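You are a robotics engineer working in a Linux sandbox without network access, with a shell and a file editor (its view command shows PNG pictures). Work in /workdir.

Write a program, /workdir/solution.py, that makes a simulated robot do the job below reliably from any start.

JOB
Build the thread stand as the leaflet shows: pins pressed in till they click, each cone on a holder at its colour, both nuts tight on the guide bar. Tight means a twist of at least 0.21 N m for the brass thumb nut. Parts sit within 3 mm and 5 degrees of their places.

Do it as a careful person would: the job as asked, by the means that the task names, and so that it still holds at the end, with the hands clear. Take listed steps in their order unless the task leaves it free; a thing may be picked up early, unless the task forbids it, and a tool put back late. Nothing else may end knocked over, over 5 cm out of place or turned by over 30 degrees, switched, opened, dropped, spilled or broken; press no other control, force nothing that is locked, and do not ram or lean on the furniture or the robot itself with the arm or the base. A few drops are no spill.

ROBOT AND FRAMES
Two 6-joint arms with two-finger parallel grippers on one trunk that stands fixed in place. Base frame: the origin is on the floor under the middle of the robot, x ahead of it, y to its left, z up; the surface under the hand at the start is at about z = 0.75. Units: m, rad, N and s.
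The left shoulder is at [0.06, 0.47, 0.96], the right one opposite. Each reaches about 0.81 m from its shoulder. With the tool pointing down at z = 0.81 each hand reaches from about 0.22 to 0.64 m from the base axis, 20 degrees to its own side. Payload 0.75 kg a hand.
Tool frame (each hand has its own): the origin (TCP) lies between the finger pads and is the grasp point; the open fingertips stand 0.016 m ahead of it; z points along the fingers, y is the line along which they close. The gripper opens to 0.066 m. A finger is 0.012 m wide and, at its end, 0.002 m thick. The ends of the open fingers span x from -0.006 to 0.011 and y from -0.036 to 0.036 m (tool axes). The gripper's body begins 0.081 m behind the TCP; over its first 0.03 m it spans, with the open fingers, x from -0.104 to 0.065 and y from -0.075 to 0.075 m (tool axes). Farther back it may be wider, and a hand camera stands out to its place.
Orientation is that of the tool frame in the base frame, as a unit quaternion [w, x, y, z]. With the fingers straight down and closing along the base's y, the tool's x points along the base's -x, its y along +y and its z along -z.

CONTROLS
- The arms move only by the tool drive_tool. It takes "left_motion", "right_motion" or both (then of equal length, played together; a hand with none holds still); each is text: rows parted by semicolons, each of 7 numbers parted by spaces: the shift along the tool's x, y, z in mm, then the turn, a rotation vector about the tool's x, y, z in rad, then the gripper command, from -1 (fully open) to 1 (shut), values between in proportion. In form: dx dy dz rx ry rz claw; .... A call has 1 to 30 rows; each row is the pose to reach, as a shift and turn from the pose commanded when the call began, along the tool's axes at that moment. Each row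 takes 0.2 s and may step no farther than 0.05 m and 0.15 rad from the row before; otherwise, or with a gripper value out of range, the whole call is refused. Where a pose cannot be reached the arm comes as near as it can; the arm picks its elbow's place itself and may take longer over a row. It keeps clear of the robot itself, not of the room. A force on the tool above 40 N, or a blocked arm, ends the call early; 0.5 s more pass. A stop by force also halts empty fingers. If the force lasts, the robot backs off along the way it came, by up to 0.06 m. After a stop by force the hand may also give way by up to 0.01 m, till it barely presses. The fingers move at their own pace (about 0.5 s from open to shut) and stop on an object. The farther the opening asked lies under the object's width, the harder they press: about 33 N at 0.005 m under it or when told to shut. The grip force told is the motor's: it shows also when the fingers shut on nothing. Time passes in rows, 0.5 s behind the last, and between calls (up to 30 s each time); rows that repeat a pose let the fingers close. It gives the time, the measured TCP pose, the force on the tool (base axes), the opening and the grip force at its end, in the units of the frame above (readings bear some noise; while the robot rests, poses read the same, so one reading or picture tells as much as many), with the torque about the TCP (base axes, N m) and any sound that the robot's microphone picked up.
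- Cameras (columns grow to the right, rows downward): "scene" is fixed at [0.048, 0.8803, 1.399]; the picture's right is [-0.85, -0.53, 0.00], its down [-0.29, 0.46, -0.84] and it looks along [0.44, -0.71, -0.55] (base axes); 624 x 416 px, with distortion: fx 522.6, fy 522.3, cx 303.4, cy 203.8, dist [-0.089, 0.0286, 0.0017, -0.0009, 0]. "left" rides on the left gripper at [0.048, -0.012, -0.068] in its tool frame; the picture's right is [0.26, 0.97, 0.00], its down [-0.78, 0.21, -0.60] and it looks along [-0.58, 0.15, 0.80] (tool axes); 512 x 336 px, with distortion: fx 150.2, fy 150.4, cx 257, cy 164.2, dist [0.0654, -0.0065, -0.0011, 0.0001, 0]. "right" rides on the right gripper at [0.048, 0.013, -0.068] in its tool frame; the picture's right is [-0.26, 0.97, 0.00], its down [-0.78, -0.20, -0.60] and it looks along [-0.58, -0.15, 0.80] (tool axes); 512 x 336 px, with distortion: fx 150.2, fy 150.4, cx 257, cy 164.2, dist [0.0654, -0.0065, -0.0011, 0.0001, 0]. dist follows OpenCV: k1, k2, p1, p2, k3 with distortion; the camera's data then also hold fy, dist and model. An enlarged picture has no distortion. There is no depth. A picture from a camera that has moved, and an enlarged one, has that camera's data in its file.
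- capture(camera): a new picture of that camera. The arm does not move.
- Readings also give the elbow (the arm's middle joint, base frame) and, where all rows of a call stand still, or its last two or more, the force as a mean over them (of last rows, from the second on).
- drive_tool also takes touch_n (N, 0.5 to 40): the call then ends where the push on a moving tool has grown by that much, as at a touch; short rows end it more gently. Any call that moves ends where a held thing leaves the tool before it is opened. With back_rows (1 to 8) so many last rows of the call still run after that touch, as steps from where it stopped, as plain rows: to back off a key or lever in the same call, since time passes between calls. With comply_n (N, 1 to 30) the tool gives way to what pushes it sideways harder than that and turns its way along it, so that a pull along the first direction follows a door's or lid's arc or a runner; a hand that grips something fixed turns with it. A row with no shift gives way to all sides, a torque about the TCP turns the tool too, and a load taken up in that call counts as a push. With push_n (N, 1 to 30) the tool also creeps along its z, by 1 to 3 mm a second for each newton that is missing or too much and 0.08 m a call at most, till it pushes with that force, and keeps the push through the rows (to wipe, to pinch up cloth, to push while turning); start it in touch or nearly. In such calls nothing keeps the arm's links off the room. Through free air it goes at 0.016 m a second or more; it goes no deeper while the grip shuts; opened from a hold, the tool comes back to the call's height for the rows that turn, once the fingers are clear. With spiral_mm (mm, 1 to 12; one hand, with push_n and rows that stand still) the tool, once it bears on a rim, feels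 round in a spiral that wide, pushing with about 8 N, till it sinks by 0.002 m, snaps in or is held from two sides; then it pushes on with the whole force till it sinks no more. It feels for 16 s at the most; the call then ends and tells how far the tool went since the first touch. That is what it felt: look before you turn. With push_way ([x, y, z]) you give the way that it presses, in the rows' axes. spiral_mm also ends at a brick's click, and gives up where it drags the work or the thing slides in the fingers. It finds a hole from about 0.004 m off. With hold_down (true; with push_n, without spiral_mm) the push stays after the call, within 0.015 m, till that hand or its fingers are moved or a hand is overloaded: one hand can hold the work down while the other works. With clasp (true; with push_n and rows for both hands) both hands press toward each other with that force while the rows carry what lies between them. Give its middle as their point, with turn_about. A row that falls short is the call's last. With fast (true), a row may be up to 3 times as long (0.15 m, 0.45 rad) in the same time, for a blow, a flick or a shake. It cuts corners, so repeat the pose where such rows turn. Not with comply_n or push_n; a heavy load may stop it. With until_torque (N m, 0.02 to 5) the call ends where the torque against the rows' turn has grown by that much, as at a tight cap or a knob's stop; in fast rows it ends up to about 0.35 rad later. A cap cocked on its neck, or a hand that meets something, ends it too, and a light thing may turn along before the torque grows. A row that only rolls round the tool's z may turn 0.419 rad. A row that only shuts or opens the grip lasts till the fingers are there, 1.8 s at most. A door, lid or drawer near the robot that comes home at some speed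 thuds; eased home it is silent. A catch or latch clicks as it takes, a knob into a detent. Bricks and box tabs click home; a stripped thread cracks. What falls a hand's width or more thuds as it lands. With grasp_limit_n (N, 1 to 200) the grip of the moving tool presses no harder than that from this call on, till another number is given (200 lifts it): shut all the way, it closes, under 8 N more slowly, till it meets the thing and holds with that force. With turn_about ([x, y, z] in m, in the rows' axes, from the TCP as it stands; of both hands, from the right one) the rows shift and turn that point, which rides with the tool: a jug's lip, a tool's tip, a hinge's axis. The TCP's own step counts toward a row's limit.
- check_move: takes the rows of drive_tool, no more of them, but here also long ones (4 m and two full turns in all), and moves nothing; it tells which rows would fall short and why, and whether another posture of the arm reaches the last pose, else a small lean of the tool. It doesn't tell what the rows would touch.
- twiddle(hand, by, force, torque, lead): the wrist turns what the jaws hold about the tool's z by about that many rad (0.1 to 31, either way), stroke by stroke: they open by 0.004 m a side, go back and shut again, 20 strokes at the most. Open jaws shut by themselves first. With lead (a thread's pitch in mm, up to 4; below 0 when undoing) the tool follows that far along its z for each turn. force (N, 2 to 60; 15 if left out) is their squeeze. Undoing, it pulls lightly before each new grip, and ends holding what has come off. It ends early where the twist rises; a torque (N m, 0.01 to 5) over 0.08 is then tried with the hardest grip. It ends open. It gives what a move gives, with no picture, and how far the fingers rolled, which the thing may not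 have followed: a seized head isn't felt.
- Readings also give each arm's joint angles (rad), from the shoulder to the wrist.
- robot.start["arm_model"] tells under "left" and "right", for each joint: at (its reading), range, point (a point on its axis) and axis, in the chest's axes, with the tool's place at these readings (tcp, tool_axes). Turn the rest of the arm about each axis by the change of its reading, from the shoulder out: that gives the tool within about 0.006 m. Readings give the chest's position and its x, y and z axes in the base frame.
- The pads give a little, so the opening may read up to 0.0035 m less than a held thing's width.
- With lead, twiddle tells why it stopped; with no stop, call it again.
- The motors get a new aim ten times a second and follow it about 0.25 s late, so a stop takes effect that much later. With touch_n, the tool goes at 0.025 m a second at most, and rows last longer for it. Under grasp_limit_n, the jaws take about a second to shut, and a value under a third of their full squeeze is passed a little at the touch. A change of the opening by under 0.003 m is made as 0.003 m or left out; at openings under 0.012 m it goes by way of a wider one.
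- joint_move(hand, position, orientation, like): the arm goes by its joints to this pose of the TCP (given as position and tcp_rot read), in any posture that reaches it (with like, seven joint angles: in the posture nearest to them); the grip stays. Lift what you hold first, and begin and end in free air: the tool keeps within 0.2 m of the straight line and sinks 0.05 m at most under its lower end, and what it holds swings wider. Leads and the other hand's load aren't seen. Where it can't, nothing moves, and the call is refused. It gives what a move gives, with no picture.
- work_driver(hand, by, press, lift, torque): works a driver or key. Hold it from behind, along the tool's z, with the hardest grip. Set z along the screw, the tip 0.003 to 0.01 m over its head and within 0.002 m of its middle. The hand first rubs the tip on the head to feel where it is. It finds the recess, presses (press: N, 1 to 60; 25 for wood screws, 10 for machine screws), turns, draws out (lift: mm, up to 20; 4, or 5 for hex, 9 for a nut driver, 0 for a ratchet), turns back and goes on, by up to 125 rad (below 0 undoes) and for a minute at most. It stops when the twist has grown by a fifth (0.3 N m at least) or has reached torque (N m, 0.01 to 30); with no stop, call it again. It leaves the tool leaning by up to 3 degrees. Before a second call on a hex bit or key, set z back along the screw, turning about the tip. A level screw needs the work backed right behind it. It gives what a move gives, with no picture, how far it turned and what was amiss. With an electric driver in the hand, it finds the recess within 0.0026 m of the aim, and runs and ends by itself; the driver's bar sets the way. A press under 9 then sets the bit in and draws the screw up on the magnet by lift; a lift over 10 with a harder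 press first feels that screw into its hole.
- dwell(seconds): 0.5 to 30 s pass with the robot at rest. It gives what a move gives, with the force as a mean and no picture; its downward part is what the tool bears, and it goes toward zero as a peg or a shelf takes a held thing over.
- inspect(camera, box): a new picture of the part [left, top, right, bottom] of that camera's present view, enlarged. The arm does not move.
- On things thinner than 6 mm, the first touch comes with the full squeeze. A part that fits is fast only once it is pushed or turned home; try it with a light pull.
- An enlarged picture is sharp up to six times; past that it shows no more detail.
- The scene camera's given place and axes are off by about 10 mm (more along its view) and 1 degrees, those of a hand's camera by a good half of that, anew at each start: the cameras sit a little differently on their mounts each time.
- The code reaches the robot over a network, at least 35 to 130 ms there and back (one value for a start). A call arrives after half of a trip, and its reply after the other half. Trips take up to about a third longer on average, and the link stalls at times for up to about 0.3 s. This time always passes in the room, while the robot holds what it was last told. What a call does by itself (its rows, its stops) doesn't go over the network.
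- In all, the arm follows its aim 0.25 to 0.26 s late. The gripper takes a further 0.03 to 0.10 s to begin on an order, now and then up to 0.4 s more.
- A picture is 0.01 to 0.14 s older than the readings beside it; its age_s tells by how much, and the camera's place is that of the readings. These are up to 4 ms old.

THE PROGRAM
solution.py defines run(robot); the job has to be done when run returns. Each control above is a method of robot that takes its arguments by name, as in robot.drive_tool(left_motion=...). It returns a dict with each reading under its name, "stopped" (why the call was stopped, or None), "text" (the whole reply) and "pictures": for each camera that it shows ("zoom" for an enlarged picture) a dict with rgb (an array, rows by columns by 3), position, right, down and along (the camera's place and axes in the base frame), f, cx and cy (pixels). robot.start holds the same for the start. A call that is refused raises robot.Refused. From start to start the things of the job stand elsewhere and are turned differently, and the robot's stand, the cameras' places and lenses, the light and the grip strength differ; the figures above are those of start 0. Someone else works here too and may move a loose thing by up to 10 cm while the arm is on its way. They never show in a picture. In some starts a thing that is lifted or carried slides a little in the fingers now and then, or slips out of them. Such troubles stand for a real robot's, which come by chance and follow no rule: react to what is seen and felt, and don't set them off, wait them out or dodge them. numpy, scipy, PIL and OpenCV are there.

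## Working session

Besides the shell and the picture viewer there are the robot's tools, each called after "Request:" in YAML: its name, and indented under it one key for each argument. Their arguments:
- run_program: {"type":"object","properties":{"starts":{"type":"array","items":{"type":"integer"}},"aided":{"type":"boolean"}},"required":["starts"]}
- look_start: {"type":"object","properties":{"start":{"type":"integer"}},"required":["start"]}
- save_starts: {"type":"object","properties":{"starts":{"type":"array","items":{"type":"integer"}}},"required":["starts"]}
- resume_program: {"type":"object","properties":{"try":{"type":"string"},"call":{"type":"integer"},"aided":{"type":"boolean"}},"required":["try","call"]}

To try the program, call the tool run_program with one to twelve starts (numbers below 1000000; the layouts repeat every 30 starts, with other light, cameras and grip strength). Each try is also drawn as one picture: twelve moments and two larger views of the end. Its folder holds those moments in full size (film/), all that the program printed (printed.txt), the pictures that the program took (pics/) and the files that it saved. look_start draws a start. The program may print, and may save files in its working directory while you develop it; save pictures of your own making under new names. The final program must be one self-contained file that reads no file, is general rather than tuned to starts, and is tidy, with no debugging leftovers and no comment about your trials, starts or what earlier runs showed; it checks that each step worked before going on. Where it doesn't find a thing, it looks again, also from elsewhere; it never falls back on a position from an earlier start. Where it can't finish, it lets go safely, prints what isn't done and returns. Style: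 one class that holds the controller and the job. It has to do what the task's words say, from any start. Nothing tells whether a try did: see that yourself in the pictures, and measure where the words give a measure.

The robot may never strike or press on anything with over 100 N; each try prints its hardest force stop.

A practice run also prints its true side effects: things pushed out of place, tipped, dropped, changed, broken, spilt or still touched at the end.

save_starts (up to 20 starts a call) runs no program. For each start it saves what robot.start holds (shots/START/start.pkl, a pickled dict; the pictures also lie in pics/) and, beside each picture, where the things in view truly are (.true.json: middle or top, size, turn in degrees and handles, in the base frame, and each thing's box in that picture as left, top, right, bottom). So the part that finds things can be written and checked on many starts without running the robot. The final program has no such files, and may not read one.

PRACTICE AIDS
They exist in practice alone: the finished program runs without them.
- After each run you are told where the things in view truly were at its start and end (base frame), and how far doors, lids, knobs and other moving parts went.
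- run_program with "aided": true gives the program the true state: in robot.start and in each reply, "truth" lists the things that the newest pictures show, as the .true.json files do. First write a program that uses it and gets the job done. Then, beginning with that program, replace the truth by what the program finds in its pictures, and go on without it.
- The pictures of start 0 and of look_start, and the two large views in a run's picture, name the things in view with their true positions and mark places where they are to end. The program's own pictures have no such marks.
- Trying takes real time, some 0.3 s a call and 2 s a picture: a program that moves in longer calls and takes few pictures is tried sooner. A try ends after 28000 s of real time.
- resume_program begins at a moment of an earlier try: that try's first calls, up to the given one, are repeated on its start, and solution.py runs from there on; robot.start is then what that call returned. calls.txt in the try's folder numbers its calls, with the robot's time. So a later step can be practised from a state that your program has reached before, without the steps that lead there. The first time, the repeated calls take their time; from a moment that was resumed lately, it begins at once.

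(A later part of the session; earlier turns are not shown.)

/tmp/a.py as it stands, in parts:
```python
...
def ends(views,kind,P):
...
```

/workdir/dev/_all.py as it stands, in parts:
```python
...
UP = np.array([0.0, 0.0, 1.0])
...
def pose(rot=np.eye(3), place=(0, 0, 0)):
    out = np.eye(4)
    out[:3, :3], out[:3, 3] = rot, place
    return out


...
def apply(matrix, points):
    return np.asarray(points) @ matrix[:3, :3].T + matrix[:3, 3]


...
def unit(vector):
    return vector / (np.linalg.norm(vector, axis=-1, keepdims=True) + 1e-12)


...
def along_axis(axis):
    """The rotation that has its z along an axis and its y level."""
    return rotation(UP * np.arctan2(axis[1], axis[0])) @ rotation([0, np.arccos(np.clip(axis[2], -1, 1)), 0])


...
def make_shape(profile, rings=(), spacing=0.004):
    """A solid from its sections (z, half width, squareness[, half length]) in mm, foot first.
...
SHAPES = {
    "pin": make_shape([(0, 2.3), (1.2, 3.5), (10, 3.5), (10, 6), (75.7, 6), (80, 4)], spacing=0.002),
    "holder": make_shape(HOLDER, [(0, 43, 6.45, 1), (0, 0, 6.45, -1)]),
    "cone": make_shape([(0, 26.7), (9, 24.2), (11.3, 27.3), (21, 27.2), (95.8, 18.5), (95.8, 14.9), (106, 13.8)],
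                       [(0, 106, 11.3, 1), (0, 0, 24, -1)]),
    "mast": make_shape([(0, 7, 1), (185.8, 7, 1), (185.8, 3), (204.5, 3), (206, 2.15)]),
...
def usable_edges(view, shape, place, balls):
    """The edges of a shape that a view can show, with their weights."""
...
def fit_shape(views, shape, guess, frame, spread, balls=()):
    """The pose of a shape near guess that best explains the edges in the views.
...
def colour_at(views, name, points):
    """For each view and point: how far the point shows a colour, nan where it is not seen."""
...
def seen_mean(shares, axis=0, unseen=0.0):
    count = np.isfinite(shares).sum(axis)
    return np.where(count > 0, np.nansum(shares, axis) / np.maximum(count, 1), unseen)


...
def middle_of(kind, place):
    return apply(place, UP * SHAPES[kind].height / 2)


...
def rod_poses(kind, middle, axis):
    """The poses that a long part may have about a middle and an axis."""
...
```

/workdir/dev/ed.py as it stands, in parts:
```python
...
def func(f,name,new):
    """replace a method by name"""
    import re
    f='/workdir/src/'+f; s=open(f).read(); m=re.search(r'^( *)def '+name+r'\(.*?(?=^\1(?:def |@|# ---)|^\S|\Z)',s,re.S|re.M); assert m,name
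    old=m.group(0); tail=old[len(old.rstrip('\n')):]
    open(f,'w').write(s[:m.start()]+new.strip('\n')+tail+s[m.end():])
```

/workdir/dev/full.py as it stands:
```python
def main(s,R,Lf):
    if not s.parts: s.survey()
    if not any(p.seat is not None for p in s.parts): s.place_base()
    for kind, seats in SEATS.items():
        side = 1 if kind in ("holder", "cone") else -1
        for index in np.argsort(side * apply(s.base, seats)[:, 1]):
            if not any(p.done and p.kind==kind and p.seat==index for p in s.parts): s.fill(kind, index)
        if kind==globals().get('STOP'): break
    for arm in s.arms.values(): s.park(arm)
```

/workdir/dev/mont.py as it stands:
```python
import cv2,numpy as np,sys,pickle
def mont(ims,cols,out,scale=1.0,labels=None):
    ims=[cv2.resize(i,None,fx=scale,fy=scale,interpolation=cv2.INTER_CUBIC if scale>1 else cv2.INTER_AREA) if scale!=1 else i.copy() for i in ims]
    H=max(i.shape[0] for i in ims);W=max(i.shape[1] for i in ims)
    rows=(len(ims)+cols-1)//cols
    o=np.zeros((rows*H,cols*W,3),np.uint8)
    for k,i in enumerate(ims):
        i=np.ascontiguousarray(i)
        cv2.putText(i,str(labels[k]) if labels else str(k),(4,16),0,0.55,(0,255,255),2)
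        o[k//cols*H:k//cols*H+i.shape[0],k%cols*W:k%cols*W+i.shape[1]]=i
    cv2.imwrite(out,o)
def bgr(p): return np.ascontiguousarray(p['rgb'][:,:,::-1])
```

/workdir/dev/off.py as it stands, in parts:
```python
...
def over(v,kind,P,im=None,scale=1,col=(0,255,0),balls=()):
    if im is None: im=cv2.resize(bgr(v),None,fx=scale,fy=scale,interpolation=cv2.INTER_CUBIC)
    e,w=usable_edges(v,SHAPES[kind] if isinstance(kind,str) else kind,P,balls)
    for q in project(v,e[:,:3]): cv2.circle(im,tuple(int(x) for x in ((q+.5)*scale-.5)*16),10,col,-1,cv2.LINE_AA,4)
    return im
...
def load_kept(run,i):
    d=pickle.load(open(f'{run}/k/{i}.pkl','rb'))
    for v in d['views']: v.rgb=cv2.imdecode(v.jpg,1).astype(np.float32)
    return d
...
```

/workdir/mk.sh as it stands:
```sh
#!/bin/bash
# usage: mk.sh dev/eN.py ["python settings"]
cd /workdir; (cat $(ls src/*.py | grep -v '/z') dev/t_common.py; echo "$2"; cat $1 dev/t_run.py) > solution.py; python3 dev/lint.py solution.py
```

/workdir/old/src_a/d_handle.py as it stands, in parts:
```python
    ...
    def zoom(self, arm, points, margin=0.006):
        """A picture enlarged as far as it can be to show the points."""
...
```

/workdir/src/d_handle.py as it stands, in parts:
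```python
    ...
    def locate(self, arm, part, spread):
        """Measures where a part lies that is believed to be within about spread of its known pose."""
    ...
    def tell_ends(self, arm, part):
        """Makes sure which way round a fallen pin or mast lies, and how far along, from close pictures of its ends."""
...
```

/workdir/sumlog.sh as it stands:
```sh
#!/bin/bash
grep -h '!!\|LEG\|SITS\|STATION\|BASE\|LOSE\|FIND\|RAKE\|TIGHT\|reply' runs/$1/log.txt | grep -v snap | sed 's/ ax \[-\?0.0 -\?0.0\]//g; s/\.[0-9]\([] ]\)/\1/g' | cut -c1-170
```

View /workdir/v.png

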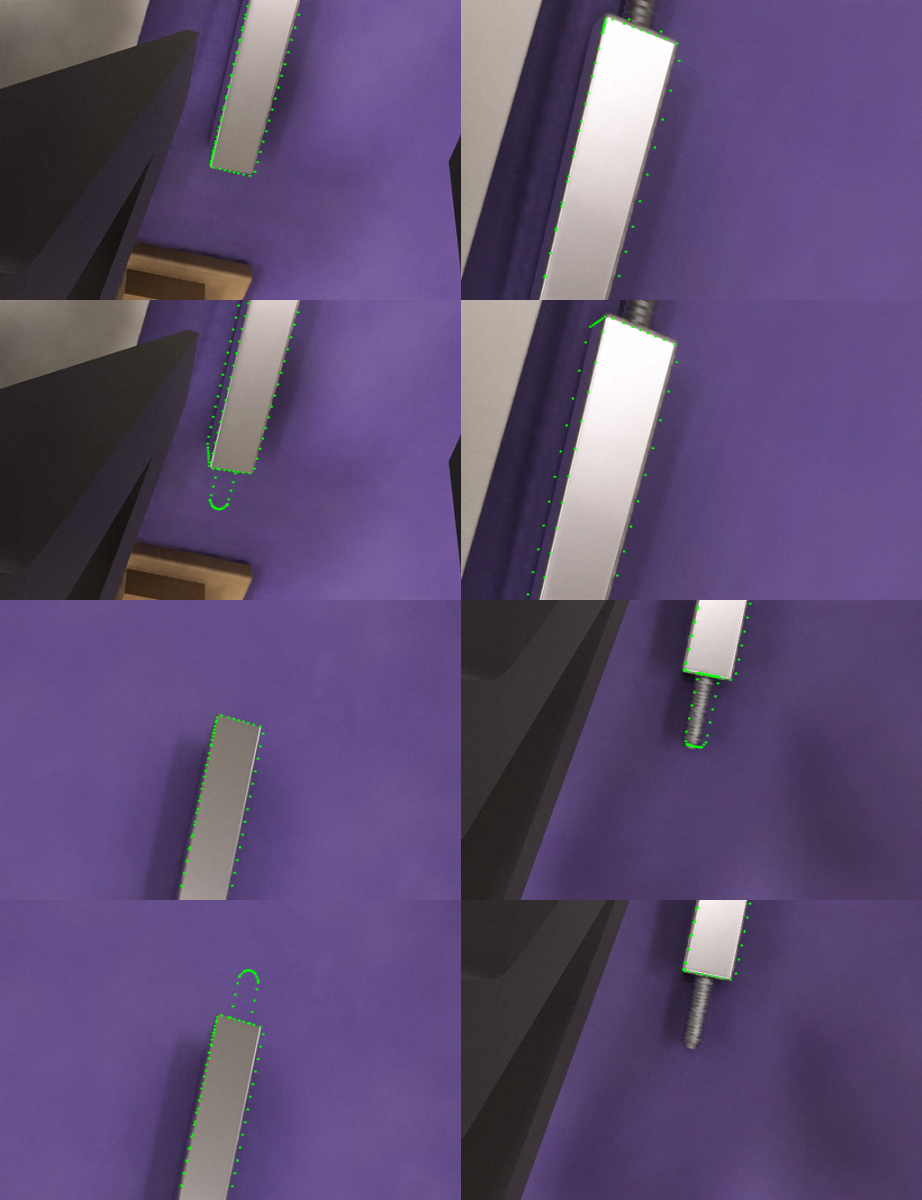

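```bash
cd /workdir/dev && cat > ends.py <<'E'
from off import *
TIPS={"mast":make_shape([(187,3),(204.5,3),(206,2.15)],spacing=0.001),"pin":make_shape([(0,2.3),(1.2,3.5),(9.5,3.5)],spacing=0.001)}
def tip_share(views,kind,P,balls):
    tip=TIPS[kind]; fr=pose(along_axis(P[:3,2]),apply(P,UP*tip.z.mean()))
    n=sum(usable_edges(v,tip,P,balls)[1].sum() for v in views)
    f=fit_shape(views,tip,P,fr,(0.001,0.0015,0.002,0.02,0.005,0),balls)
    return f.share,n
def test(run,i):
    d=load_kept('../runs/'+run,i); kind,guess,frame,spread,balls,f=d['fit']; views=d['views']
    shape=SHAPES[kind]; middle,axis=middle_of(kind,f.pose),f.pose[:3,2]
    spread = (0.001, 0.003, 0.06 * shape.height, 0.002 / shape.height, 0.001 / shape.height, 0.03)
    fits=[fit_shape(views, shape, g, pose(along_axis(axis), middle), spread, balls) for g in (f.pose, rod_poses(kind, middle, axis)[1])]
    print(run,i,kind,' | '.join(f'{x.share:.2f} tip %.2f n %.0f'%tip_share(views,kind,x.pose,balls) for x in fits))
    return np.hstack([cv2.resize(over(views[-1],kind,x.pose,balls=balls),(300,200),interpolation=cv2.INTER_AREA) for x in fits[:1]])
L=[('074_start345',255),('074_start345',266)]+[('059_start120',i) for i in (44,47,50)]+[('060_start120',i) for i in (93,98,101,104)]+[('061_start127',i) for i in (63,66,72,78,84,90,104,116,133,153)]+[('069_start314',i) for i in (107,110,117,125,133,141,153,157)]+[('061_start120',i) for i in (247,250,258)]+[('073_start345',i) for i in (253,257,266,273,282,308)]
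ims=[test(*x) for x in L]
while len(ims)%6: ims.append(ims[0]*0)
cv2.imwrite('/workdir/v.png',np.vstack([np.hstack(ims[i:i+6]) for i in range(0,len(ims),6)]))
E
time python3 ends.py
```

```text
074_start345 255 mast 0.60 tip 0.73 n 22 | 0.75 tip 0.38 n 35
074_start345 266 mast 0.67 tip 0.74 n 43 | 0.67 tip 0.27 n 43
059_start120 44 pin 0.85 tip 0.46 n 28 | 0.71 tip 0.62 n 37
059_start120 47 pin 0.82 tip 0.67 n 30 | 0.74 tip 0.54 n 27
059_start120 50 pin 0.81 tip 0.60 n 35 | 0.84 tip 0.67 n 23
060_start120 93 pin 0.58 tip 0.66 n 28 | 0.68 tip 0.79 n 10
060_start120 98 pin 0.65 tip 0.66 n 28 | 0.58 tip 0.37 n 40
060_start120 101 pin 0.64 tip 0.50 n 29 | 0.66 tip 0.78 n 29
060_start120 104 pin 0.65 tip 0.73 n 25 | 0.65 tip 0.62 n 30
061_start127 63 pin 0.74 tip 0.47 n 30 | 0.59 tip 0.61 n 27
061_start127 66 pin 0.81 tip 0.59 n 35 | 0.64 tip 0.67 n 27
061_start127 72 pin 0.81 tip 0.49 n 35 | 0.62 tip 0.73 n 27
061_start127 78 pin 0.85 tip 0.58 n 35 | 0.62 tip 0.71 n 27
061_start127 84 pin 0.77 tip 0.57 n 27 | 0.64 tip 0.67 n 38
061_start127 90 pin 0.80 tip 0.54 n 26 | 0.65 tip 0.62 n 32
061_start127 104 pin 0.83 tip 0.58 n 32 | 0.69 tip 0.56 n 25
061_start127 116 pin 0.50 tip 0.49 n 27 | 0.55 tip 0.64 n 30
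061_start127 133 pin 0.69 tip 0.54 n 17 | 0.65 tip 0.61 n 31
061_start127 153 pin 0.80 tip 0.66 n 33 | 0.74 tip 0.56 n 26
069_start314 107 pin 0.61 tip 0.59 n 30 | 0.59 tip 0.75 n 27
069_start314 110 pin 0.71 tip 0.59 n 47 | 0.71 tip 0.77 n 46
069_start314 117 pin 0.69 tip 0.55 n 47 | 0.69 tip 0.54 n 48
069_start314 125 pin 0.71 tip 0.53 n 47 | 0.69 tip 0.55 n 44
069_start314 133 pin 0.70 tip 0.71 n 46 | 0.74 tip 0.61 n 45
069_start314 141 pin 0.69 tip 0.71 n 46 | 0.72 tip 0.57 n 47
069_start314 153 pin 0.71 tip 0.66 n 47 | 0.66 tip 0.56 n 47
069_start314 157 pin 0.71 tip 0.69 n 46 | 0.71 tip 0.60 n 47
061_start120 247 mast 1.00 tip 0.72 n 12 | 1.00 tip 0.00 n 0
061_start120 250 mast 0.99 tip 0.79 n 13 | 0.96 tip 0.00 n 0
061_start120 258 mast 1.00 tip 0.69 n 12 | 1.00 tip 0.00 n 0
073_start345 253 mast 0.71 tip 0.71 n 9 | 0.63 tip 0.37 n 12
073_start345 257 mast 0.94 tip 0.04 n 5 | 0.90 tip 0.80 n 24
073_start345 266 mast 0.82 tip 0.04 n 8 | 0.63 tip 0.64 n 6
073_start345 273 mast 0.86 tip 0.73 n 14 | 0.72 tip 0.36 n 8
073_start345 282 mast 0.82 tip 0.57 n 10 | 0.82 tip 0.00 n 0
073_start345 308 mast 0.85 tip 0.47 n 11 | 0.86 tip 0.00 n 0
real	0m14.983s
user	0m14.842s
sys	0m0.291s
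```

View /workdir/v.png

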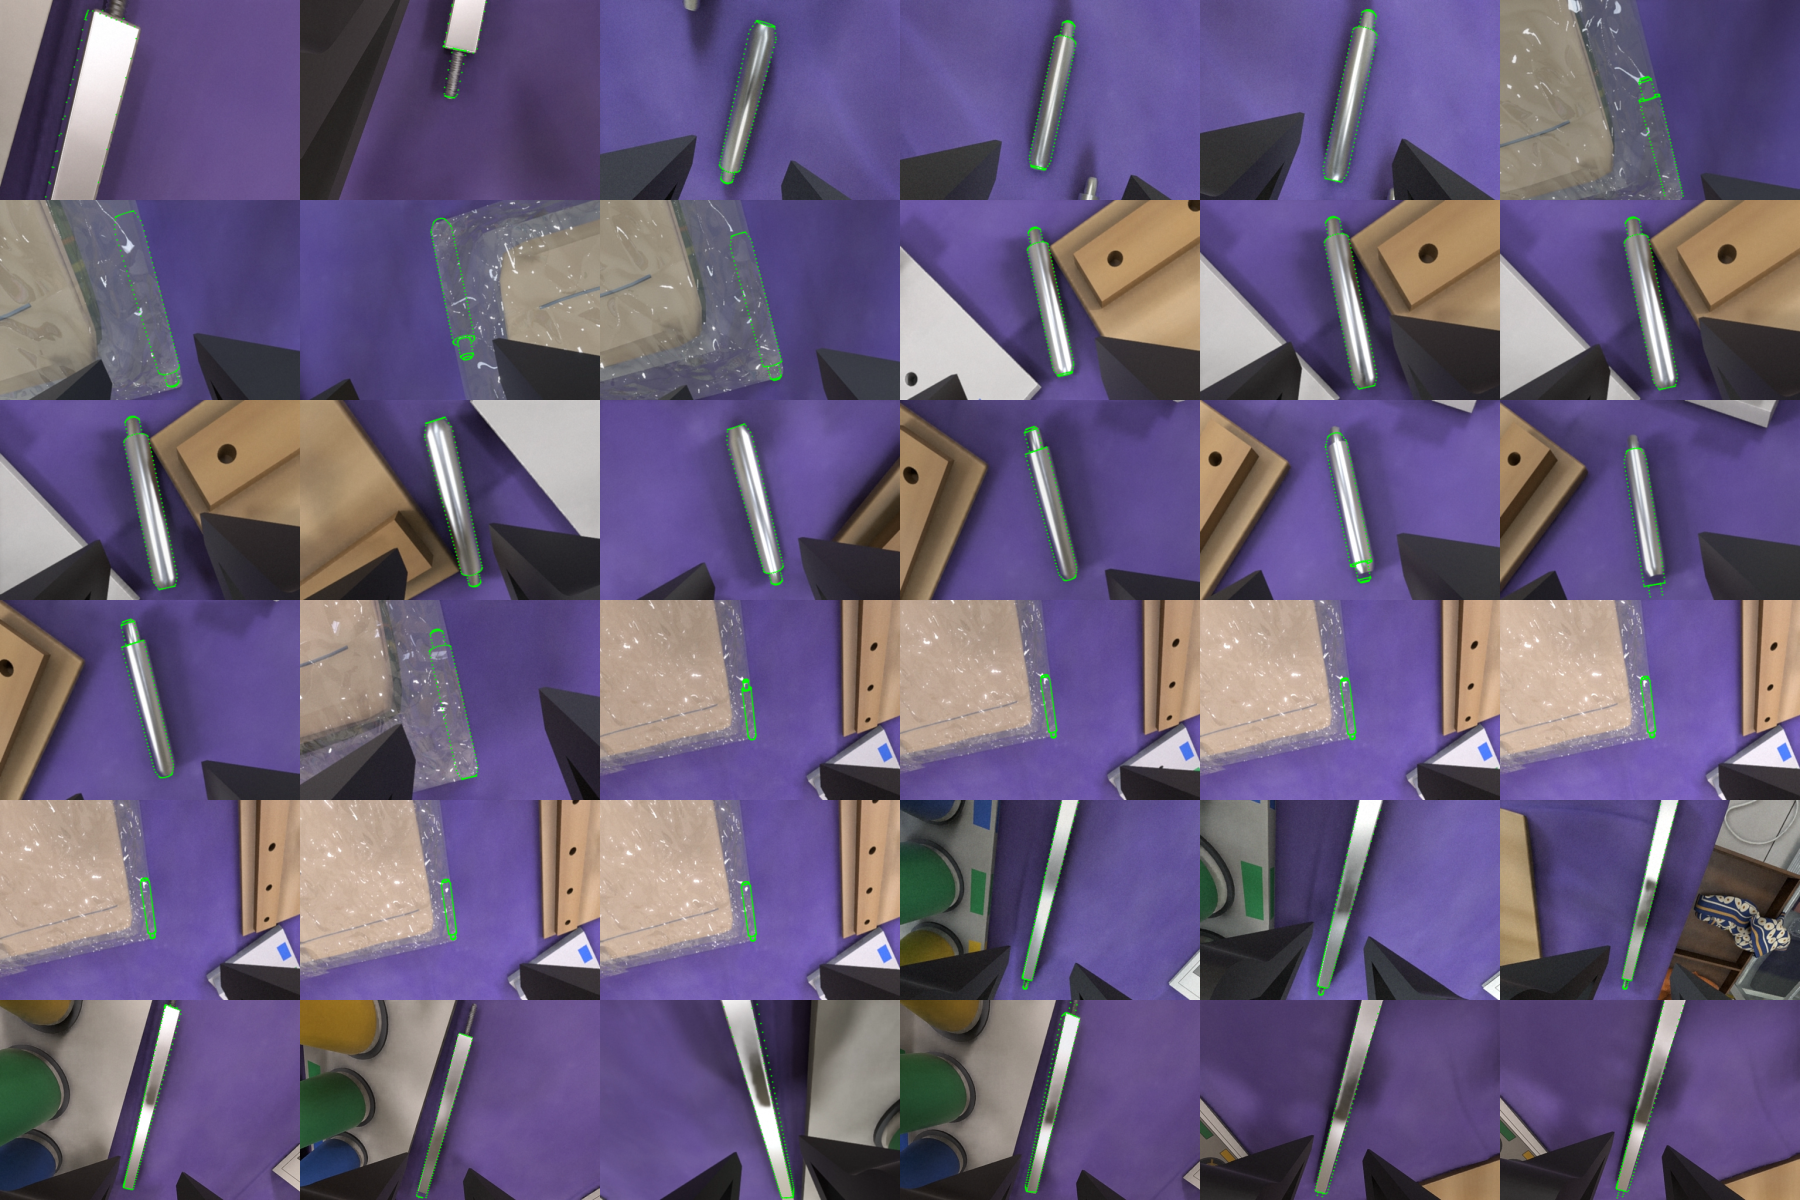

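```bash
cd /workdir && cat src/a4_maps.py | sed -n 1,222p
```

```text
# -------------------------------------------------------------------- colours, and the table from above

# Log ratios of red and of blue to green, against white.
TINTS = {"red": (1.05, 0.06), "yellow": (0.12, -0.95), "green": (-0.8, -0.45), "blue": (-0.44, 0.6),
         "cloth": (0.17, 0.56), "wood": (0.16, -0.27), "grey": (-0.02, 0.03)}
THREADS = ("red", "yellow", "green", "blue")

CELL = 0.004
GRID = np.stack(np.meshgrid(np.arange(0.1, 0.8, CELL), np.arange(-0.76, 0.76, CELL), indexing="ij"), -1)

# What flat things look like from above: colour, weight, middle and half sizes of a patch in mm.
BASE_PATCHES = [("white", 4.5, 0, 0, 155, 67), ("white", -4, 0, 0, 171, 83)]
BASE_PATCHES += [(colour, 0.5, *mark[:2] * 1000, 20, 7) for colour, mark in zip(THREADS, MARKS)]
BOARD_PATCHES = [("wood", 5.2, -1, 57, 154, 80), ("wood", -5, -1, 57, 170, 96), ("grey", 0.5, 0, 0, 150, 12)]
LEAFLET_PATCHES = [("white", 1, 30, 0, 30, 210), ("grey", 0.8, 30, 0, 30, 210), ("cloth", -1, 30, 0, 30, 210),
                   ("white", -1, -12, 0, 12, 210), ("cloth", 0.5, -12, 0, 12, 210), ("cloth", 0.4, 15, -235, 15, 20)]

# Where the parts on the right-hand board are delivered, in mm in the board's frame.
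DELIVERED = {"pin": [(x, 106, 10) for x in (-131, -86, -41, 4)], "mast": [(65, 106, 8), (129, 106, 8)],
             "bar": [(0, 0, 18)], "nut": [(-45, 53, 8), (15, 53, 8)]}

# The tilts from upright, in degrees, at which a part may rest.
RESTS = {"cone": (0, 96.7, 53), "holder": (0, 110, 180), "nut": (0, 53, 90, 180)}

# The long parts: length, half width and half thickness.
RODS = {"pin": (0.08, 0.006, 0.006), "mast": (0.206, 0.0083, 0.007), "bar": (0.3, 0.012, 0.004)}


def tint(rgb):
    level = np.log(rgb + 6)
    return level[..., [0, 2]] - level[..., [1]]


def colour_mask(view, name):
    """The pixels of a view that have one of the TINTS, or are white."""
    if not hasattr(view, "colours"):
        smooth = cv2.GaussianBlur(view.rgb, (0, 0), 0.8)
        apart = cdist((tint(smooth) - tint(view.white)).reshape(-1, 2), list(TINTS.values()))
        names = np.array([*TINTS, "white"])
        nearest = apart.argmin(1).reshape(smooth.shape[:2])
        nearest[(names[nearest] == "grey") & (smooth.mean(2) > 0.68 * view.white.mean())] = len(TINTS)
        view.colours = {name: (nearest == k).astype(np.float32) for k, name in enumerate(names)}
    return view.colours[name]


def colour_at(views, name, points):
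    """For each view and point: how far the point shows a colour, nan where it is not seen."""
    flat, shares = points.reshape(-1, 3), []
    for view in views:
        seen, share = unhidden(view, flat, ()), np.full(len(flat), np.nan)
        share[seen] = ndimage.map_coordinates(colour_mask(view, name), project(view, flat[seen])[:, ::-1].T, order=1)
        shares.append(share.reshape(points.shape[:-1]))
    return np.array(shares)


def seen_mean(shares, axis=0, unseen=0.0):
    count = np.isfinite(shares).sum(axis)
    return np.where(count > 0, np.nansum(shares, axis) / np.maximum(count, 1), unseen)


def level_grid(z):
    return np.dstack([GRID, np.full(GRID.shape[:2], z)])


def map_at(values, spots, order=1):
    """What a map of the GRID holds at some spots."""
    return ndimage.map_coordinates(values, np.moveaxis((spots - GRID[0, 0]) / CELL, -1, 0), order=order, mode="nearest")


def depth_in(cells):
    """How deep each cell lies within a set of cells; below zero outside it."""
    return (ndimage.distance_transform_edt(cells) - ndimage.distance_transform_edt(~cells)) * CELL


def least_room(room, places, outline, radii=0):
    """For each place (x, y, yaw) of an outline of points or balls, the least that a map of the GRID holds along it."""
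    return (map_at(room, spots_on(places, outline)) - radii).min(1) - CELL / 2


def match_flat(views, patches, z, yaws):
    """Where a flat thing at the level z matches the views best: the score, and its pose on the table."""
    maps = {name: seen_mean(colour_at(views, name, level_grid(z))).astype(np.float32)
            for name in {patch[0] for patch in patches}}
    half = max(int((np.hypot(abs(x) + dx, abs(y) + dy)) / 1000 / CELL) for _, _, x, y, dx, dy in patches) + 1
    window = (np.indices((2 * half + 1,) * 2).transpose(1, 2, 0) - half) * CELL * 1000
    best = -np.inf, None
    for yaw in yaws:
        local, kernels = window @ rotation(UP * yaw)[:2, :2], dict.fromkeys(maps, 0)
        for name, weight, *box in patches:
            cover = np.clip((box[2:] - np.abs(local - box[:2])) / (CELL * 1000) + 0.5, 0, 1).prod(2)
            kernels[name] = kernels[name] + weight * cover / cover.sum()
        score = sum(cv2.filter2D(maps[name], -1, kernels[name].astype(np.float32), borderType=cv2.BORDER_CONSTANT)
                    for name in maps)
        if score.max() > best[0]:
            best = score.max(), flat_pose(*GRID.reshape(-1, 2)[score.argmax()], yaw)
    return best


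def resting(kind, tilt, yaw, middle=(0, 0), level=TABLE):
    """The pose of a part on a level, with its top tilted towards yaw and its middle over a point."""
    shape, rot = SHAPES[kind], rotation(UP * yaw) @ rotation([0, np.radians(tilt), 0])
    return pose(rot, [*(middle - rot[:2, 2] * shape.height / 2), level - (shape.grid @ rot[2]).min()])


def middle_of(kind, place):
    return apply(place, UP * SHAPES[kind].height / 2)


def outline_scores(views, kind, colour, middles, axes):
    """How well a colour fills the outline of a part, and no more, for each of its middles and axes."""
    shape = SHAPES[kind]
    z = np.linspace(0.15, 0.85, 4) * shape.height
    radius, spine = np.interp(z, shape.z, shape.half_x)[:, None], axes[:, None] * (z - shape.height / 2)[:, None]
    total, weights = 0, 0.5
    for view in views:
        sight = middles - view.pose[:3, 3]
        side = unit(np.cross(axes, sight))[:, None]
        along, facing = np.cross(unit(sight), side[:, 0])[:, None], np.abs((unit(sight) * axes).sum(1))[:, None, None]
        ends = [[-1], [1]] * (axes[:, None] * shape.height / 2 + along * (facing * radius[[0, -1]] + 0.007))
        points = [spine + side * offset for offset in (0.65 * radius, -0.65 * radius, radius + 0.007, -radius - 0.007)]
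        shares = colour_at([view], colour, middles[:, None] + np.hstack([*points, ends]))[0]
        weight = np.isfinite(shares).mean(1) ** 4 * (0.35 / np.linalg.norm(sight, axis=1)) ** 2
        total = total + weight * (seen_mean(shares[:, :8], 1) - seen_mean(shares[:, 8:], 1))
        weights = weights + weight
    return total / weights


def search_part(views, kind, colour, zone, levels):
    """Scores and poses at which a part may rest within a zone of the GRID, the best first."""
    cells = np.dstack([GRID, np.maximum(levels, TABLE + 0.004)])[zone & (np.indices(zone.shape).sum(0) % 2 == 0)]
    places = []
    for tilt in RESTS[kind]:
        turns = [resting(kind, tilt, yaw, level=0) for yaw in np.arange(16 if tilt % 180 else 1) * np.pi / 8]
        shares = seen_mean(colour_at(views, colour, cells + middle_of(kind, turns[0])))
        for cell in cells[np.argsort(-shares)[:min((shares > 0.4).sum(), 2000 if len(turns) == 1 else 250)]]:
            places += [shifted(turn, cell) for turn in turns]
    if not places:
        return []
    middles = np.array([middle_of(kind, place) for place in places])
    scores = outline_scores(views, kind, colour, middles, np.array(places)[:, :3, 2])
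    upright = np.array(places)[:, 2, 2] > 0.99
    return [(scores[k], places[k]) for k in np.argsort(-scores - 0.1 * upright) if scores[k] > 0.2]


def settled(kind, place):
    """A fitted pose without the turns that the part's shape or its rest on a level leaves no room for."""
    if tilt_of(place) < 0.05:
        return flat_pose(*place[:2, 3], heading(place) if KINDS[kind].spins < 24 else 0, place[2, 3])
    if kind in ("pin", "mast") and abs(place[2, 2]) * RODS[kind][0] < 0.006:
        middle = np.maximum(middle_of(kind, place), (-1, -1, TABLE + RODS[kind][2]))
        level = pose(rotation(np.cross(place[:3, 2], place[:3, 2] * [1, 1, 0])) @ place[:3, :3])
        place = shifted(level, middle - middle_of(kind, level))
    return place if KINDS[kind].spins < 24 else pose(along_axis(place[:3, 2]), place[:3, 3])


def edge_misses(view, pixels, along):
    """How many pixels it is from each pixel to an edge that runs in the direction along."""
    maps, (column, row) = edge_distances(view), np.moveaxis((pixels + 0.5).astype(int), -1, 0)
    way = np.round(np.arctan2(along[..., 0], -along[..., 1]) * 8 / np.pi).astype(int) % 8
    return maps[way, row.clip(0, maps.shape[1] - 1), column.clip(0, maps.shape[2] - 1)]


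def rod_scores(views, kind, middles, axes):
    """How clearly the views show two straight edges that end together, for each middle and axis of a rod."""
    length, half_width, _ = RODS[kind]
    steps = length * np.r_[np.linspace(-0.35, 0.35, 6), -0.7, -0.58, 0.58, 0.7]
    spine = middles[:, None] + axes[:, None] * steps[:, None]
    total, weights = 0, 1.0
    for view in views:
        sight = middles - view.pose[:3, 3]
        side, pixel = np.cross(axes, unit(sight)), np.linalg.norm(sight, axis=1)[:, None] / view.f
        sides = [project(view, spine + way * half_width * unit(side)[:, None]) for way in (1, -1)]
        found = np.clip([1.4 - edge_misses(view, at, at[:, [3]] - at[:, [2]]) * pixel / 0.003 for at in sides], 0, 1)
        ground = sum(colour_at([view], name, spine[:, :6])[0] for name in ("cloth", "wood"))
        within = seen_mean(found[..., :6].mean(0) * (1 - 0.7 * (1 - axes[:, [2]]) * ground), 1)
        weight = np.isfinite(ground).mean(1) * np.linalg.norm(side, axis=1)
        total = total + weight * (within - 0.7 * found[..., 6:].mean((0, 2)))
        weights = weights + weight
    return total / weights


def end_contrast(views, kind, place):
    """How much the colour changes past the less distinct end of a long part."""
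    steps, contrasts = RODS[kind][0] / 2 + np.r_[np.linspace(-0.026, -0.003, 5), np.linspace(0.005, 0.014, 4)], []
    for way in (-1, 1):
        points = middle_of(kind, place) + way * steps[:, None] * place[:3, 0 if kind == "bar" else 2]
        colours = [sample(cv2.GaussianBlur(view.rgb, (0, 0), 2), project(view, points)) / view.white.mean()
                   for view in views if unhidden(view, points, ()).all()]
        changes = [np.linalg.norm(np.median(row[:5], 0) - np.median(row[5:], 0)) for row in colours]
        contrasts.append(np.median(changes or 0))
    return min(contrasts)


def search_rod(views, kind, zone, levels):
    """Middles and axes at which a long part may stand or lie within a zone of the GRID, the best first."""
    (length, _, half_thickness), spots, rows = RODS[kind], GRID[zone], np.arange(zone.sum())
    middles, axes = [np.c_[spots, levels[zone] + length / 2]], [np.tile(UP, (len(spots), 1))]
    reach = np.linspace(0.05, 0.45, 5) * length
    for yaw in np.arange(0, np.pi, 0.009 / length):
        way = np.array([np.cos(yaw), np.sin(yaw)])
        behind, ahead = (map_at(levels, spots[:, None] + sense * reach[:, None] * way, 0) for sense in (-1, 1))
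        slopes = (ahead[:, None] - behind[..., None]) / (reach + reach[:, None])
        heights = (behind[..., None] + slopes * reach[:, None]).reshape(len(spots), -1)
        rest = heights.argmax(1)
        middles.append(np.c_[spots, heights[rows, rest] + half_thickness])
        axes.append(unit(np.c_[np.tile(way, (len(spots), 1)), slopes.reshape(len(spots), -1)[rows, rest]]))
    best = np.argsort(-np.concatenate([rod_scores(views, kind, *batch) for batch in zip(middles, axes)]))[:1500]
    return zip(np.vstack(middles)[best], np.vstack(axes)[best])


def rod_poses(kind, middle, axis):
    """The poses that a long part may have about a middle and an axis."""
    if kind == "bar":
        turns = [(0, -np.pi / 2, 0)]
    elif axis[2] < 0.9:
        turns = [(0, 0, 0), (0, np.pi, 0)]
    else:
        turns = [UP * spin for spin in ((0, 0.52, 1.05) if kind == "mast" else (0,))]
    foot = pose(place=-UP * SHAPES[kind].height / 2)
    return [pose(along_axis(axis), middle) @ pose(rotation(turn)) @ foot for turn in turns]
```

```bash
cd /workdir && sed -n '/def find_rod/,/def review/p' src/d0_survey.py | head -120
```

```text
    def find_rod(self, views, kind, zone):
        """The pose of a pin, mast or bar that the views show in a zone, or None."""
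        balls, length, tried, fits = self.balls(), RODS[kind][0], [], []

        def unclaimed(middle):
            apart = np.linalg.norm(balls[:, :3] - middle, axis=1) - balls[:, 3]
            return apart.min() > 0.003 and slab_distance(self.slabs(), middle) > -0.002

        for middle, axis in search_rod(views, kind, zone, self.levels()):
            fresh = all(np.linalg.norm(middle - at) > 0.15 * length or abs(axis @ way) < 0.97 for at, way in tried)
            if fresh and len(tried) < 10 and unclaimed(middle):
                tried.append((middle, axis))
                spread = (0.004, 0.004, 0.09 * length, 0.004 / length, 0.008 / length, 0.15 if axis[2] > 0.9 else 0.05)
                fits += [fit_shape(views, SHAPES[kind], place, pose(along_axis(axis), middle), spread, balls)
                         for place in rod_poses(kind, middle, axis)]
        fits = [fit for fit in fits if fit.share > 0.6 and unclaimed(middle_of(kind, fit.pose))]
        merits = [fit.share + min(end_contrast(views, kind, fit.pose), 0.2) for fit in fits]
        return settled(kind, fits[np.argmax(merits)].pose) if fits and max(merits) > 0.76 else None

    @staticmethod
    def lose(part, near=None):
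        """Notes that a part has to be looked for, from where it was or near some other spot."""
        part.last_pose, part.last_seen = part.pose, middle_of(part.kind, part.pose) if near is None else near
        part.pose, part.seat, part.done = None, None, False

    def find_in_place(self, views, part):
        """Looks whether a lost part is on a seat near to where it was last seen, or still in its rack."""
        kind, taken = KINDS[part.kind], [other.seat for other in self.parts if other.kind == part.kind]
        ways = [(pose(place=UP * rise), 0.02) for rise in np.arange(0.002, kind.depth, 0.012)]
        if part.kind == "pin":
            ways += [(pose(rotation(lean), UP * 0.009), 0.07) for lean in 0.11 * SPIRAL[2:18]]
        places = [(seat, self.seat_stop(part.kind, seat).pose @ way, tilt)
                  for seat in range(len(SEATS[part.kind])) if seat not in taken for way, tilt in ways]
        if part.kind in RODS:
            places.append((None, part.last_pose, 0.02))
        best = max(kind.sure, 0.58)
        for seat, place, tilt in places:
            if np.linalg.norm((middle_of(part.kind, place) - part.last_seen)[:2]) < 0.04:
                spread = (0.002, 0.002, 0.005, tilt, tilt, 0.02)
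                fit = fit_shape(views, SHAPES[part.kind], place, place, spread, self.balls())
                if fit.share > best:
                    best, part.pose, part.seat = fit.share + 0.04, fit.pose, seat
        part.done = part.seat is not None and part.kind not in ("pin", "nut") and self.is_home(part)

    def search_round(self, part, spot):
        """Looks for a lost part round a spot, from four sides."""
        arm, views = self.arms[HANDS[int(spot[1] < 0)]], []
        length = RODS[part.kind][0] if part.kind in RODS else SHAPES[part.kind].height
        rim = ring_edge((*spot, TABLE + 0.02), 0.115 + 0.3 * length, 12)[:, :3]
        self.grip(arm, OPEN)
        for turn, pitch in ((1.2, 0.3), (0.3, 0.55), (-0.3, 0.05), (-1.2, 0.3)):
            self.look_from(arm, spot, turn, pitch, 1.02)
            views.append(self.zoom(arm, rim))
        zone = self.zone & (np.linalg.norm(GRID - spot, axis=2) < 0.135) & (part.sought_in_vain < 3)
        if part.last_pose is not None and np.allclose(spot, part.last_seen[:2]):
            self.find_in_place(views, part)
        if part.pose is None and part.kind in RODS:
            part.pose = self.find_rod(views, part.kind, zone & ndimage.binary_erosion(self.zone, iterations=8))
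        elif part.pose is None:
            part.pose = next(iter(self.find(views, part.kind, part.colour, zone)), None)

    def find_lost(self):
        """Looks for each part whose place is not known, first round where it was, then ever farther off."""
        for part in self.parts:
            unseen, spot = self.zone & (GRID[..., 0] < 0.68), part.last_seen[:2]
            for _ in range(16):
                if part.pose is None and unseen.any():
                    self.search_round(part, spot)
                    unseen &= np.linalg.norm(GRID - spot, axis=2) > 0.12
                    gain = ndimage.uniform_filter(unseen.astype(float), 45)
                    gain *= np.exp(-np.linalg.norm(GRID - part.last_seen[:2], axis=2) / 0.2)
                    spot = GRID.reshape(-1, 2)[(gain * unseen).argmax()]
            if part.pose is None:
                raise Unfinished(f"a {part.kind} is not to be found")

    def review(self, view):
```

```bash
cd /workdir/dev && cat > ends.py <<'E'
from off import *
def by_outline(views, kind, place):
    shape, axis = SHAPES[kind], place[:3, 2]
    along, across = np.meshgrid(np.arange(-0.03, shape.height + 0.03, 0.001), np.linspace(-0.008, 0.008, 17))
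    points = place[:3, 3] + along[..., None] * axis + across[..., None] * unit(np.cross(UP, axis))
    steel = seen_mean(sum(colour_at(views, name, points) for name in ("grey", "white")) - 0.5)
    ways=[]
    for way in (1,-1):
        r=[]
        for shift in np.arange(-0.025,0.0251,0.001):
            z=shape.height/2+way*(along-shape.height/2-shift)
            r.append((steel[np.abs(across)<0.8*np.interp(z,shape.z,shape.half_x,0,0)].sum(),shift))
        ways.append(max(r))
    return ways,steel
def test(run,i):
    d=load_kept('../runs/'+run,i); kind,guess,frame,spread,balls,f=d['fit']; views=d['views']
    w,steel=by_outline(views,kind,f.pose)
    print(run,i,kind,' | '.join(f'{a:.0f} {b*1000:.0f}' for a,b in w),'  diff %.0f'%(w[0][0]-w[1][0]))
    im=cv2.resize(np.uint8((steel+.5)*255),(420,51),interpolation=cv2.INTER_NEAREST); im=np.pad(im,4,constant_values=128); cv2.putText(im,str(i),(4,20),0,.5,200)
    return im
L=[('074_start345',255),('074_start345',266)]+[('059_start120',i) for i in (44,47,50)]+[('061_start127',i) for i in (63,66,72,78,84,90,104,116,123,133,140,145,153)]+[('061_start120',i) for i in (247,250,258)]+[('073_start345',i) for i in (253,257,266,273,282,308)]
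ims=[test(*x) for x in L]
while len(ims)%3: ims.append(ims[0]*0)
cv2.imwrite('/workdir/v.png',np.vstack([np.hstack(ims[i:i+3]) for i in range(0,len(ims),3)]))
E
time python3 ends.py
```

```text
074_start345 255 mast 539 -5 | 504 -18   diff 34
074_start345 266 mast 432 -5 | 374 -19   diff 58
059_start120 44 pin 337 -1 | 318 0   diff 20
059_start120 47 pin 338 0 | 319 1   diff 20
059_start120 50 pin 338 -1 | 319 1   diff 20
061_start127 63 pin 334 0 | 317 1   diff 17
061_start127 66 pin 329 0 | 311 1   diff 18
061_start127 72 pin 328 -1 | 312 1   diff 16
061_start127 78 pin 329 0 | 312 1   diff 17
061_start127 84 pin 338 -1 | 324 1   diff 14
061_start127 90 pin 338 0 | 323 1   diff 15
061_start127 104 pin 306 0 | 299 1   diff 7
061_start127 116 pin 301 2 | 311 3   diff -10
061_start127 123 pin 296 2 | 309 5   diff -13
061_start127 133 pin 283 2 | 289 10   diff -5
061_start127 140 pin 295 1 | 308 6   diff -13
061_start127 145 pin 334 -1 | 319 0   diff 15
061_start127 153 pin 307 0 | 302 1   diff 5
061_start120 247 mast 1053 2 | 1025 -14   diff 28
061_start120 250 mast 972 8 | 965 -11   diff 6
061_start120 258 mast 1062 2 | 1029 -14   diff 33
073_start345 253 mast 1040 -4 | 1002 -17   diff 38
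073_start345 257 mast 990 5 | 1047 -15   diff -57
073_start345 266 mast 946 25 | 946 6   diff 0
073_start345 273 mast 1046 -5 | 1013 -17   diff 33
073_start345 282 mast 929 5 | 946 -15   diff -17
073_start345 308 mast 916 5 | 943 -14   diff -26
real	0m1.242s
user	0m1.246s
sys	0m0.178s
```

View /workdir/v.png

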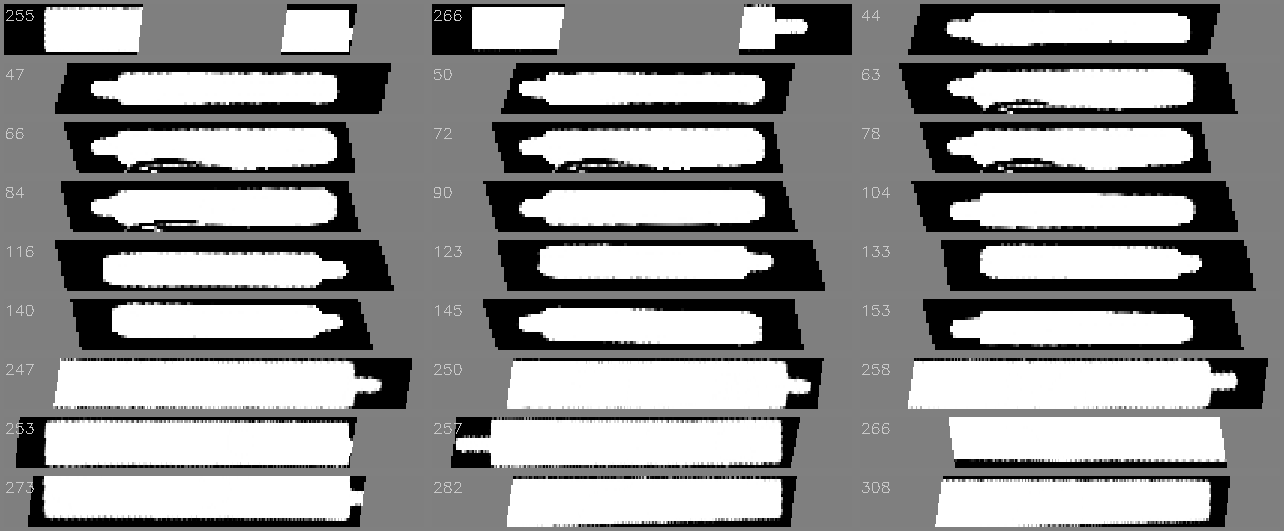

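```bash
cd /workdir/dev && cat ed.py && python3 - <<'E'
from ed import *
func('d_handle.py','tell_ends','''    def tell_ends(self, arm, part):
        """Makes sure which way round a fallen pin or mast lies, and how far along, by the outline of its ends."""
        shape, middle, axis = SHAPES[part.kind], middle_of(part.kind, part.pose), part.pose[:3, 2]
        half = shape.height / 2
        views = [self.zoom(arm, middle + np.outer((way * (0.8 * half - 0.01), way * (1.2 * half + 0.01)), axis), 0.008)
                 for way in (-1, 1)]
        along, across = np.meshgrid(np.arange(-half - 0.03, half + 0.03, 0.001), np.linspace(-0.008, 0.008, 17))
        strip = middle + along[..., None] * axis + across[..., None] * unit(np.cross(UP, axis))
        steel = seen_mean(colour_at(views, "grey", strip) + colour_at(views, "white", strip) - 0.5)

        def merit(way, shift):
            radius = np.interp(half + way * (along - shift), shape.z, shape.half_x, 0, 0)
            return steel[np.abs(across) < 0.8 * radius].sum() + 1.5 * way - 200 * abs(shift)

        way, shift = max(product((1, -1), np.linspace(-0.025, 0.025, 51)), key=lambda pair: merit(*pair))
        if way < 0 or abs(shift) > 0.008:
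            part.pose = rod_poses(part.kind, middle + shift * axis, way * axis)[0]
            self.locate(arm, part, 0.005)
''')
E
cd ..; ./mk.sh dev/full.py "STOP='holder'"; cat runs/073_start338/cp/index | awk '{printf "%s ",$1}'; echo; ./sumlog.sh 073_start338 | sed -n 1,40p
```

```text
def sub(f,a,b):
    f='/workdir/src/'+f; s=open(f).read(); assert s.count(a)==1,(f,a,s.count(a)); open(f,'w').write(s.replace(a,b))
def func(f,name,new):
    """replace a method by name"""
    import re
    f='/workdir/src/'+f; s=open(f).read(); m=re.search(r'^( *)def '+name+r'\(.*?(?=^\1(?:def |@|# ---)|^\S|\Z)',s,re.S|re.M); assert m,name
    old=m.group(0); tail=old[len(old.rstrip('\n')):]
    open(f,'w').write(s[:m.start()]+new.strip('\n')+tail+s[m.end():])
ok 2490 lines
35 67 101 114 157 171 208 220 264 277 299 325 380 402 433 454 480 509 534 559 601 642 668 692 773 789 812 907 
78 c35   FIND cone red  ['[508 374 751] yaw 0']
78 c35   FIND cone yellow  ['[337 267 760] yaw 0']
78 c35   FIND cone green  ['[598 270 758] yaw 0']
78 c35   FIND cone blue  ['[418 267 761] yaw 0']
78 c35   FIND holder grey  ['[417 177 758] yaw 0', '[498 179 758] yaw 0', '[578 180 758] yaw 0', '[337 176 758] yaw 0']
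78 c37 STATION [350 -70 750] yaw 92 ['[-95 10 0]', '[85 -0 0]']
151 c67 STATION [346 -67 750] yaw 92 False
151 c67 BASE [346 -67 750] yaw 92
151 c67  LEG pin [400 -274 760] yaw -81 cost 3 right grasp 64 [-51 20 0] to 3 [356 41 756] yaw 62
214 c114  LEG pin [407 -318 760] yaw -81 cost 3 right grasp 64 [-51 20 0] to 2 [358 -30 755] ax [-0 -0] yaw 62
280 c171  LEG pin [414 -362 760] yaw -81 cost 3 right grasp 64 [-66 20 0] to 1 [360 -102 755] ax [-0 -0] yaw 77
337 c220  LEG pin [421 -407 760] yaw -81 cost 4 right grasp 60 [-96 38 0] to 0 [362 -175 755] ax [0 -0] yaw 152
411 c276 !! Setback a move was cut short: stopped in row 2 (right hand): the force on the tool passed its limit at 40 N (the readings are from after the stop); the comman
412 c278  LEG holder [337 176 758] yaw 0 cost 7 right grasp 34 [75 35 0] to 0 [363 -175 765] ax [-0 -0] yaw 167
442 c299   SITS holder True [0 0 0] ax [-0 -0] yaw 75
442 c300  LEG holder [578 180 758] yaw 0 cost 5 left grasp 34 [15 25 -0] to 1 [359 -102 766] ax [-0 -0] yaw -58
480 c325   SITS holder True [0 0 -0] ax [-0 0] yaw -145
480 c325  LEG holder [498 179 758] yaw 0 cost 3 left grasp 34 [-45 15 0] to 2 [358 -30 766] ax [0 -0] yaw -58
530 c357    reply drive_tool ['stopped in row 10 (left hand): the force on the tool passed its limit at 40 N (the readings are from after the stop); the commanded pose is
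530 c357 !! Setback a move was cut short: stopped in row 10 (left hand): the force on the tool passed its limit at 40 N (the readings are from after the stop); the comman
545 c365    reply drive_tool ['stopped in row 9 (left hand): the force on the tool passed its limit at 42 N (the readings are from after the stop); the commanded pose is 
545 c365 !! Setback a move was cut short: stopped in row 9 (left hand): the force on the tool passed its limit at 42 N (the readings are from after the stop); the command
564 c375    reply drive_tool ['stopped in row 10 (left hand): the force on the tool passed its limit at 45 N (the readings are from after the stop); the commanded pose is
564 c375 !! Setback a move was cut short: stopped in row 10 (left hand): the force on the tool passed its limit at 45 N (the readings are from after the stop); the comman
574 c379    reply drive_tool ['stopped in row 6 (left hand): the force on the tool passed its limit at 40 N (the readings are from after the stop); the commanded pose is 
574 c379 !! Setback a move was cut short: stopped in row 6 (left hand): the force on the tool passed its limit at 40 N (the readings are from after the stop); the command
576 c380  LEG holder [499 179 760] ax [-0 -0] yaw 0 cost 3 left grasp 34 [-45 15 0] to 2 [358 -31 765] ax [-0 -0] yaw -58
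581 c381 !! Setback the holder has slipped from the fingers
581 c381   LOSE holder grey None [499 179 760] ax [-0 -0] yaw 0
601 c392   FIND holder grey 141 []
621 c402   FIND holder grey 142 ['[421 392 753] yaw 0']
621 c402  LEG holder [417 177 758] yaw 0 cost 3 left grasp 34 [45 15 0] to 2 [358 -31 765] ax [-0 -0] yaw -58
670 c433   SITS holder True [0 -0 0] ax [-0 0] yaw -150
670 c433  LEG holder [421 392 753] yaw 0 cost 3 left grasp 34 [-15 5 -0] to 3 [356 41 766] ax [0 -0] yaw -73
699 c454   SITS holder True [-0 -0 0] ax [-0 0] yaw -165
699 c455  LEG cone [508 374 751] yaw 0 cost 7 left grasp 84 [-120 45 0] to 0 [364 -175 769] ax [-0 -0] yaw -58
732 c480   SITS cone True [-0 -2 -0] ax [-0 0] yaw -150
732 c482  LEG cone [337 267 760] yaw 0 cost 4 left grasp 84 [60 35 -0] to 1 [361 -101 769] ax [-0 0] yaw -59
769 c509   SITS cone True [-0 1 0] ax [-0 -0] yaw -150
769 c509  LEG cone [598 270 758] yaw 0 cost 3 left grasp 84 [-15 15 0] to 2 [359 -30 769] ax [-0 -0] yaw -58
```

Request:
resume_program:
  try: "073_start338"
  call: 325

```text
start 338: the program crashed; ended at 481 s after 0 calls; force stops 1, the hardest at 40 N; side effects: none; picture: runs/077_start338/film.png
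truly, at the start (base frame, m): thread stand base middle [0.461, -0.054, 0.778], turned 84.0 degrees; cone holder middle [0.34, 0.175, 0.779], turned -90.0 degrees; red thread cone middle [0.51, 0.372, 0.803], turned 111.0 degrees; cone holder middle [0.42, 0.175, 0.779], turned -90.0 degrees; yellow thread cone middle [0.34, 0.265, 0.811], turned -90.0 degrees; cone holder middle [0.5, 0.175, 0.779], turned -90.0 degrees; green thread cone middle [0.598, 0.264, 0.811], turned -168.0 degrees; cone holder middle [0.58, 0.175, 0.779], turned -90.0 degrees; blue thread cone middle [0.42, 0.265, 0.811], turned -90.0 degrees; square mast middle [0.429, -0.473, 0.861], turned -82.0 degrees; square mast middle [0.438, -0.537, 0.861], turned -82.0 degrees; thread guide bar middle [0.315, -0.425, 0.772], turned -82.0 degrees; spool pin middle [0.401, -0.279, 0.8], turned -82.0 degrees; spool pin middle [0.407, -0.324, 0.8], turned -82.0 degrees; spool pin middle [0.414, -0.368, 0.8], turned -82.0 degrees; spool pin middle [0.42, -0.413, 0.8], turned -82.0 degrees
truly, at the end (base frame, m): thread stand base middle [0.345, -0.07, 0.778], turned 91.0 degrees; cone holder middle [0.36, -0.177, 0.787], turned 5.0 degrees; red thread cone middle [0.51, 0.372, 0.803], turned 111.0 degrees; cone holder middle [0.42, 0.175, 0.779], turned -90.0 degrees; yellow thread cone middle [0.34, 0.265, 0.811], turned -90.0 degrees; cone holder middle [0.5, 0.175, 0.779], turned -90.0 degrees; green thread cone middle [0.598, 0.264, 0.811], turned -168.0 degrees; cone holder middle [0.359, -0.105, 0.787], turned -168.0 degrees; blue thread cone middle [0.42, 0.265, 0.811], turned -90.0 degrees; square mast middle [0.428, -0.473, 0.861], turned -82.0 degrees; square mast middle [0.438,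 -0.537, 0.861], turned -82.0 degrees; thread guide bar middle [0.314, -0.426, 0.772], turned -82.0 degrees; spool pin middle [0.356, 0.039, 0.796], turned 33.0 degrees; spool pin middle [0.357, -0.033, 0.796], turned 36.0 degrees; spool pin middle [0.359, -0.105, 0.796], turned 65.0 degrees; brass thumb nut middle [0.362, -0.377, 0.766], turned 39.0 degrees
Traceback (most recent call last):
  File "solution.py", line 2478, in run
    print('resume',RESUME)
                   ^^^^^^
NameError: name 'RESUME' is not defined
```

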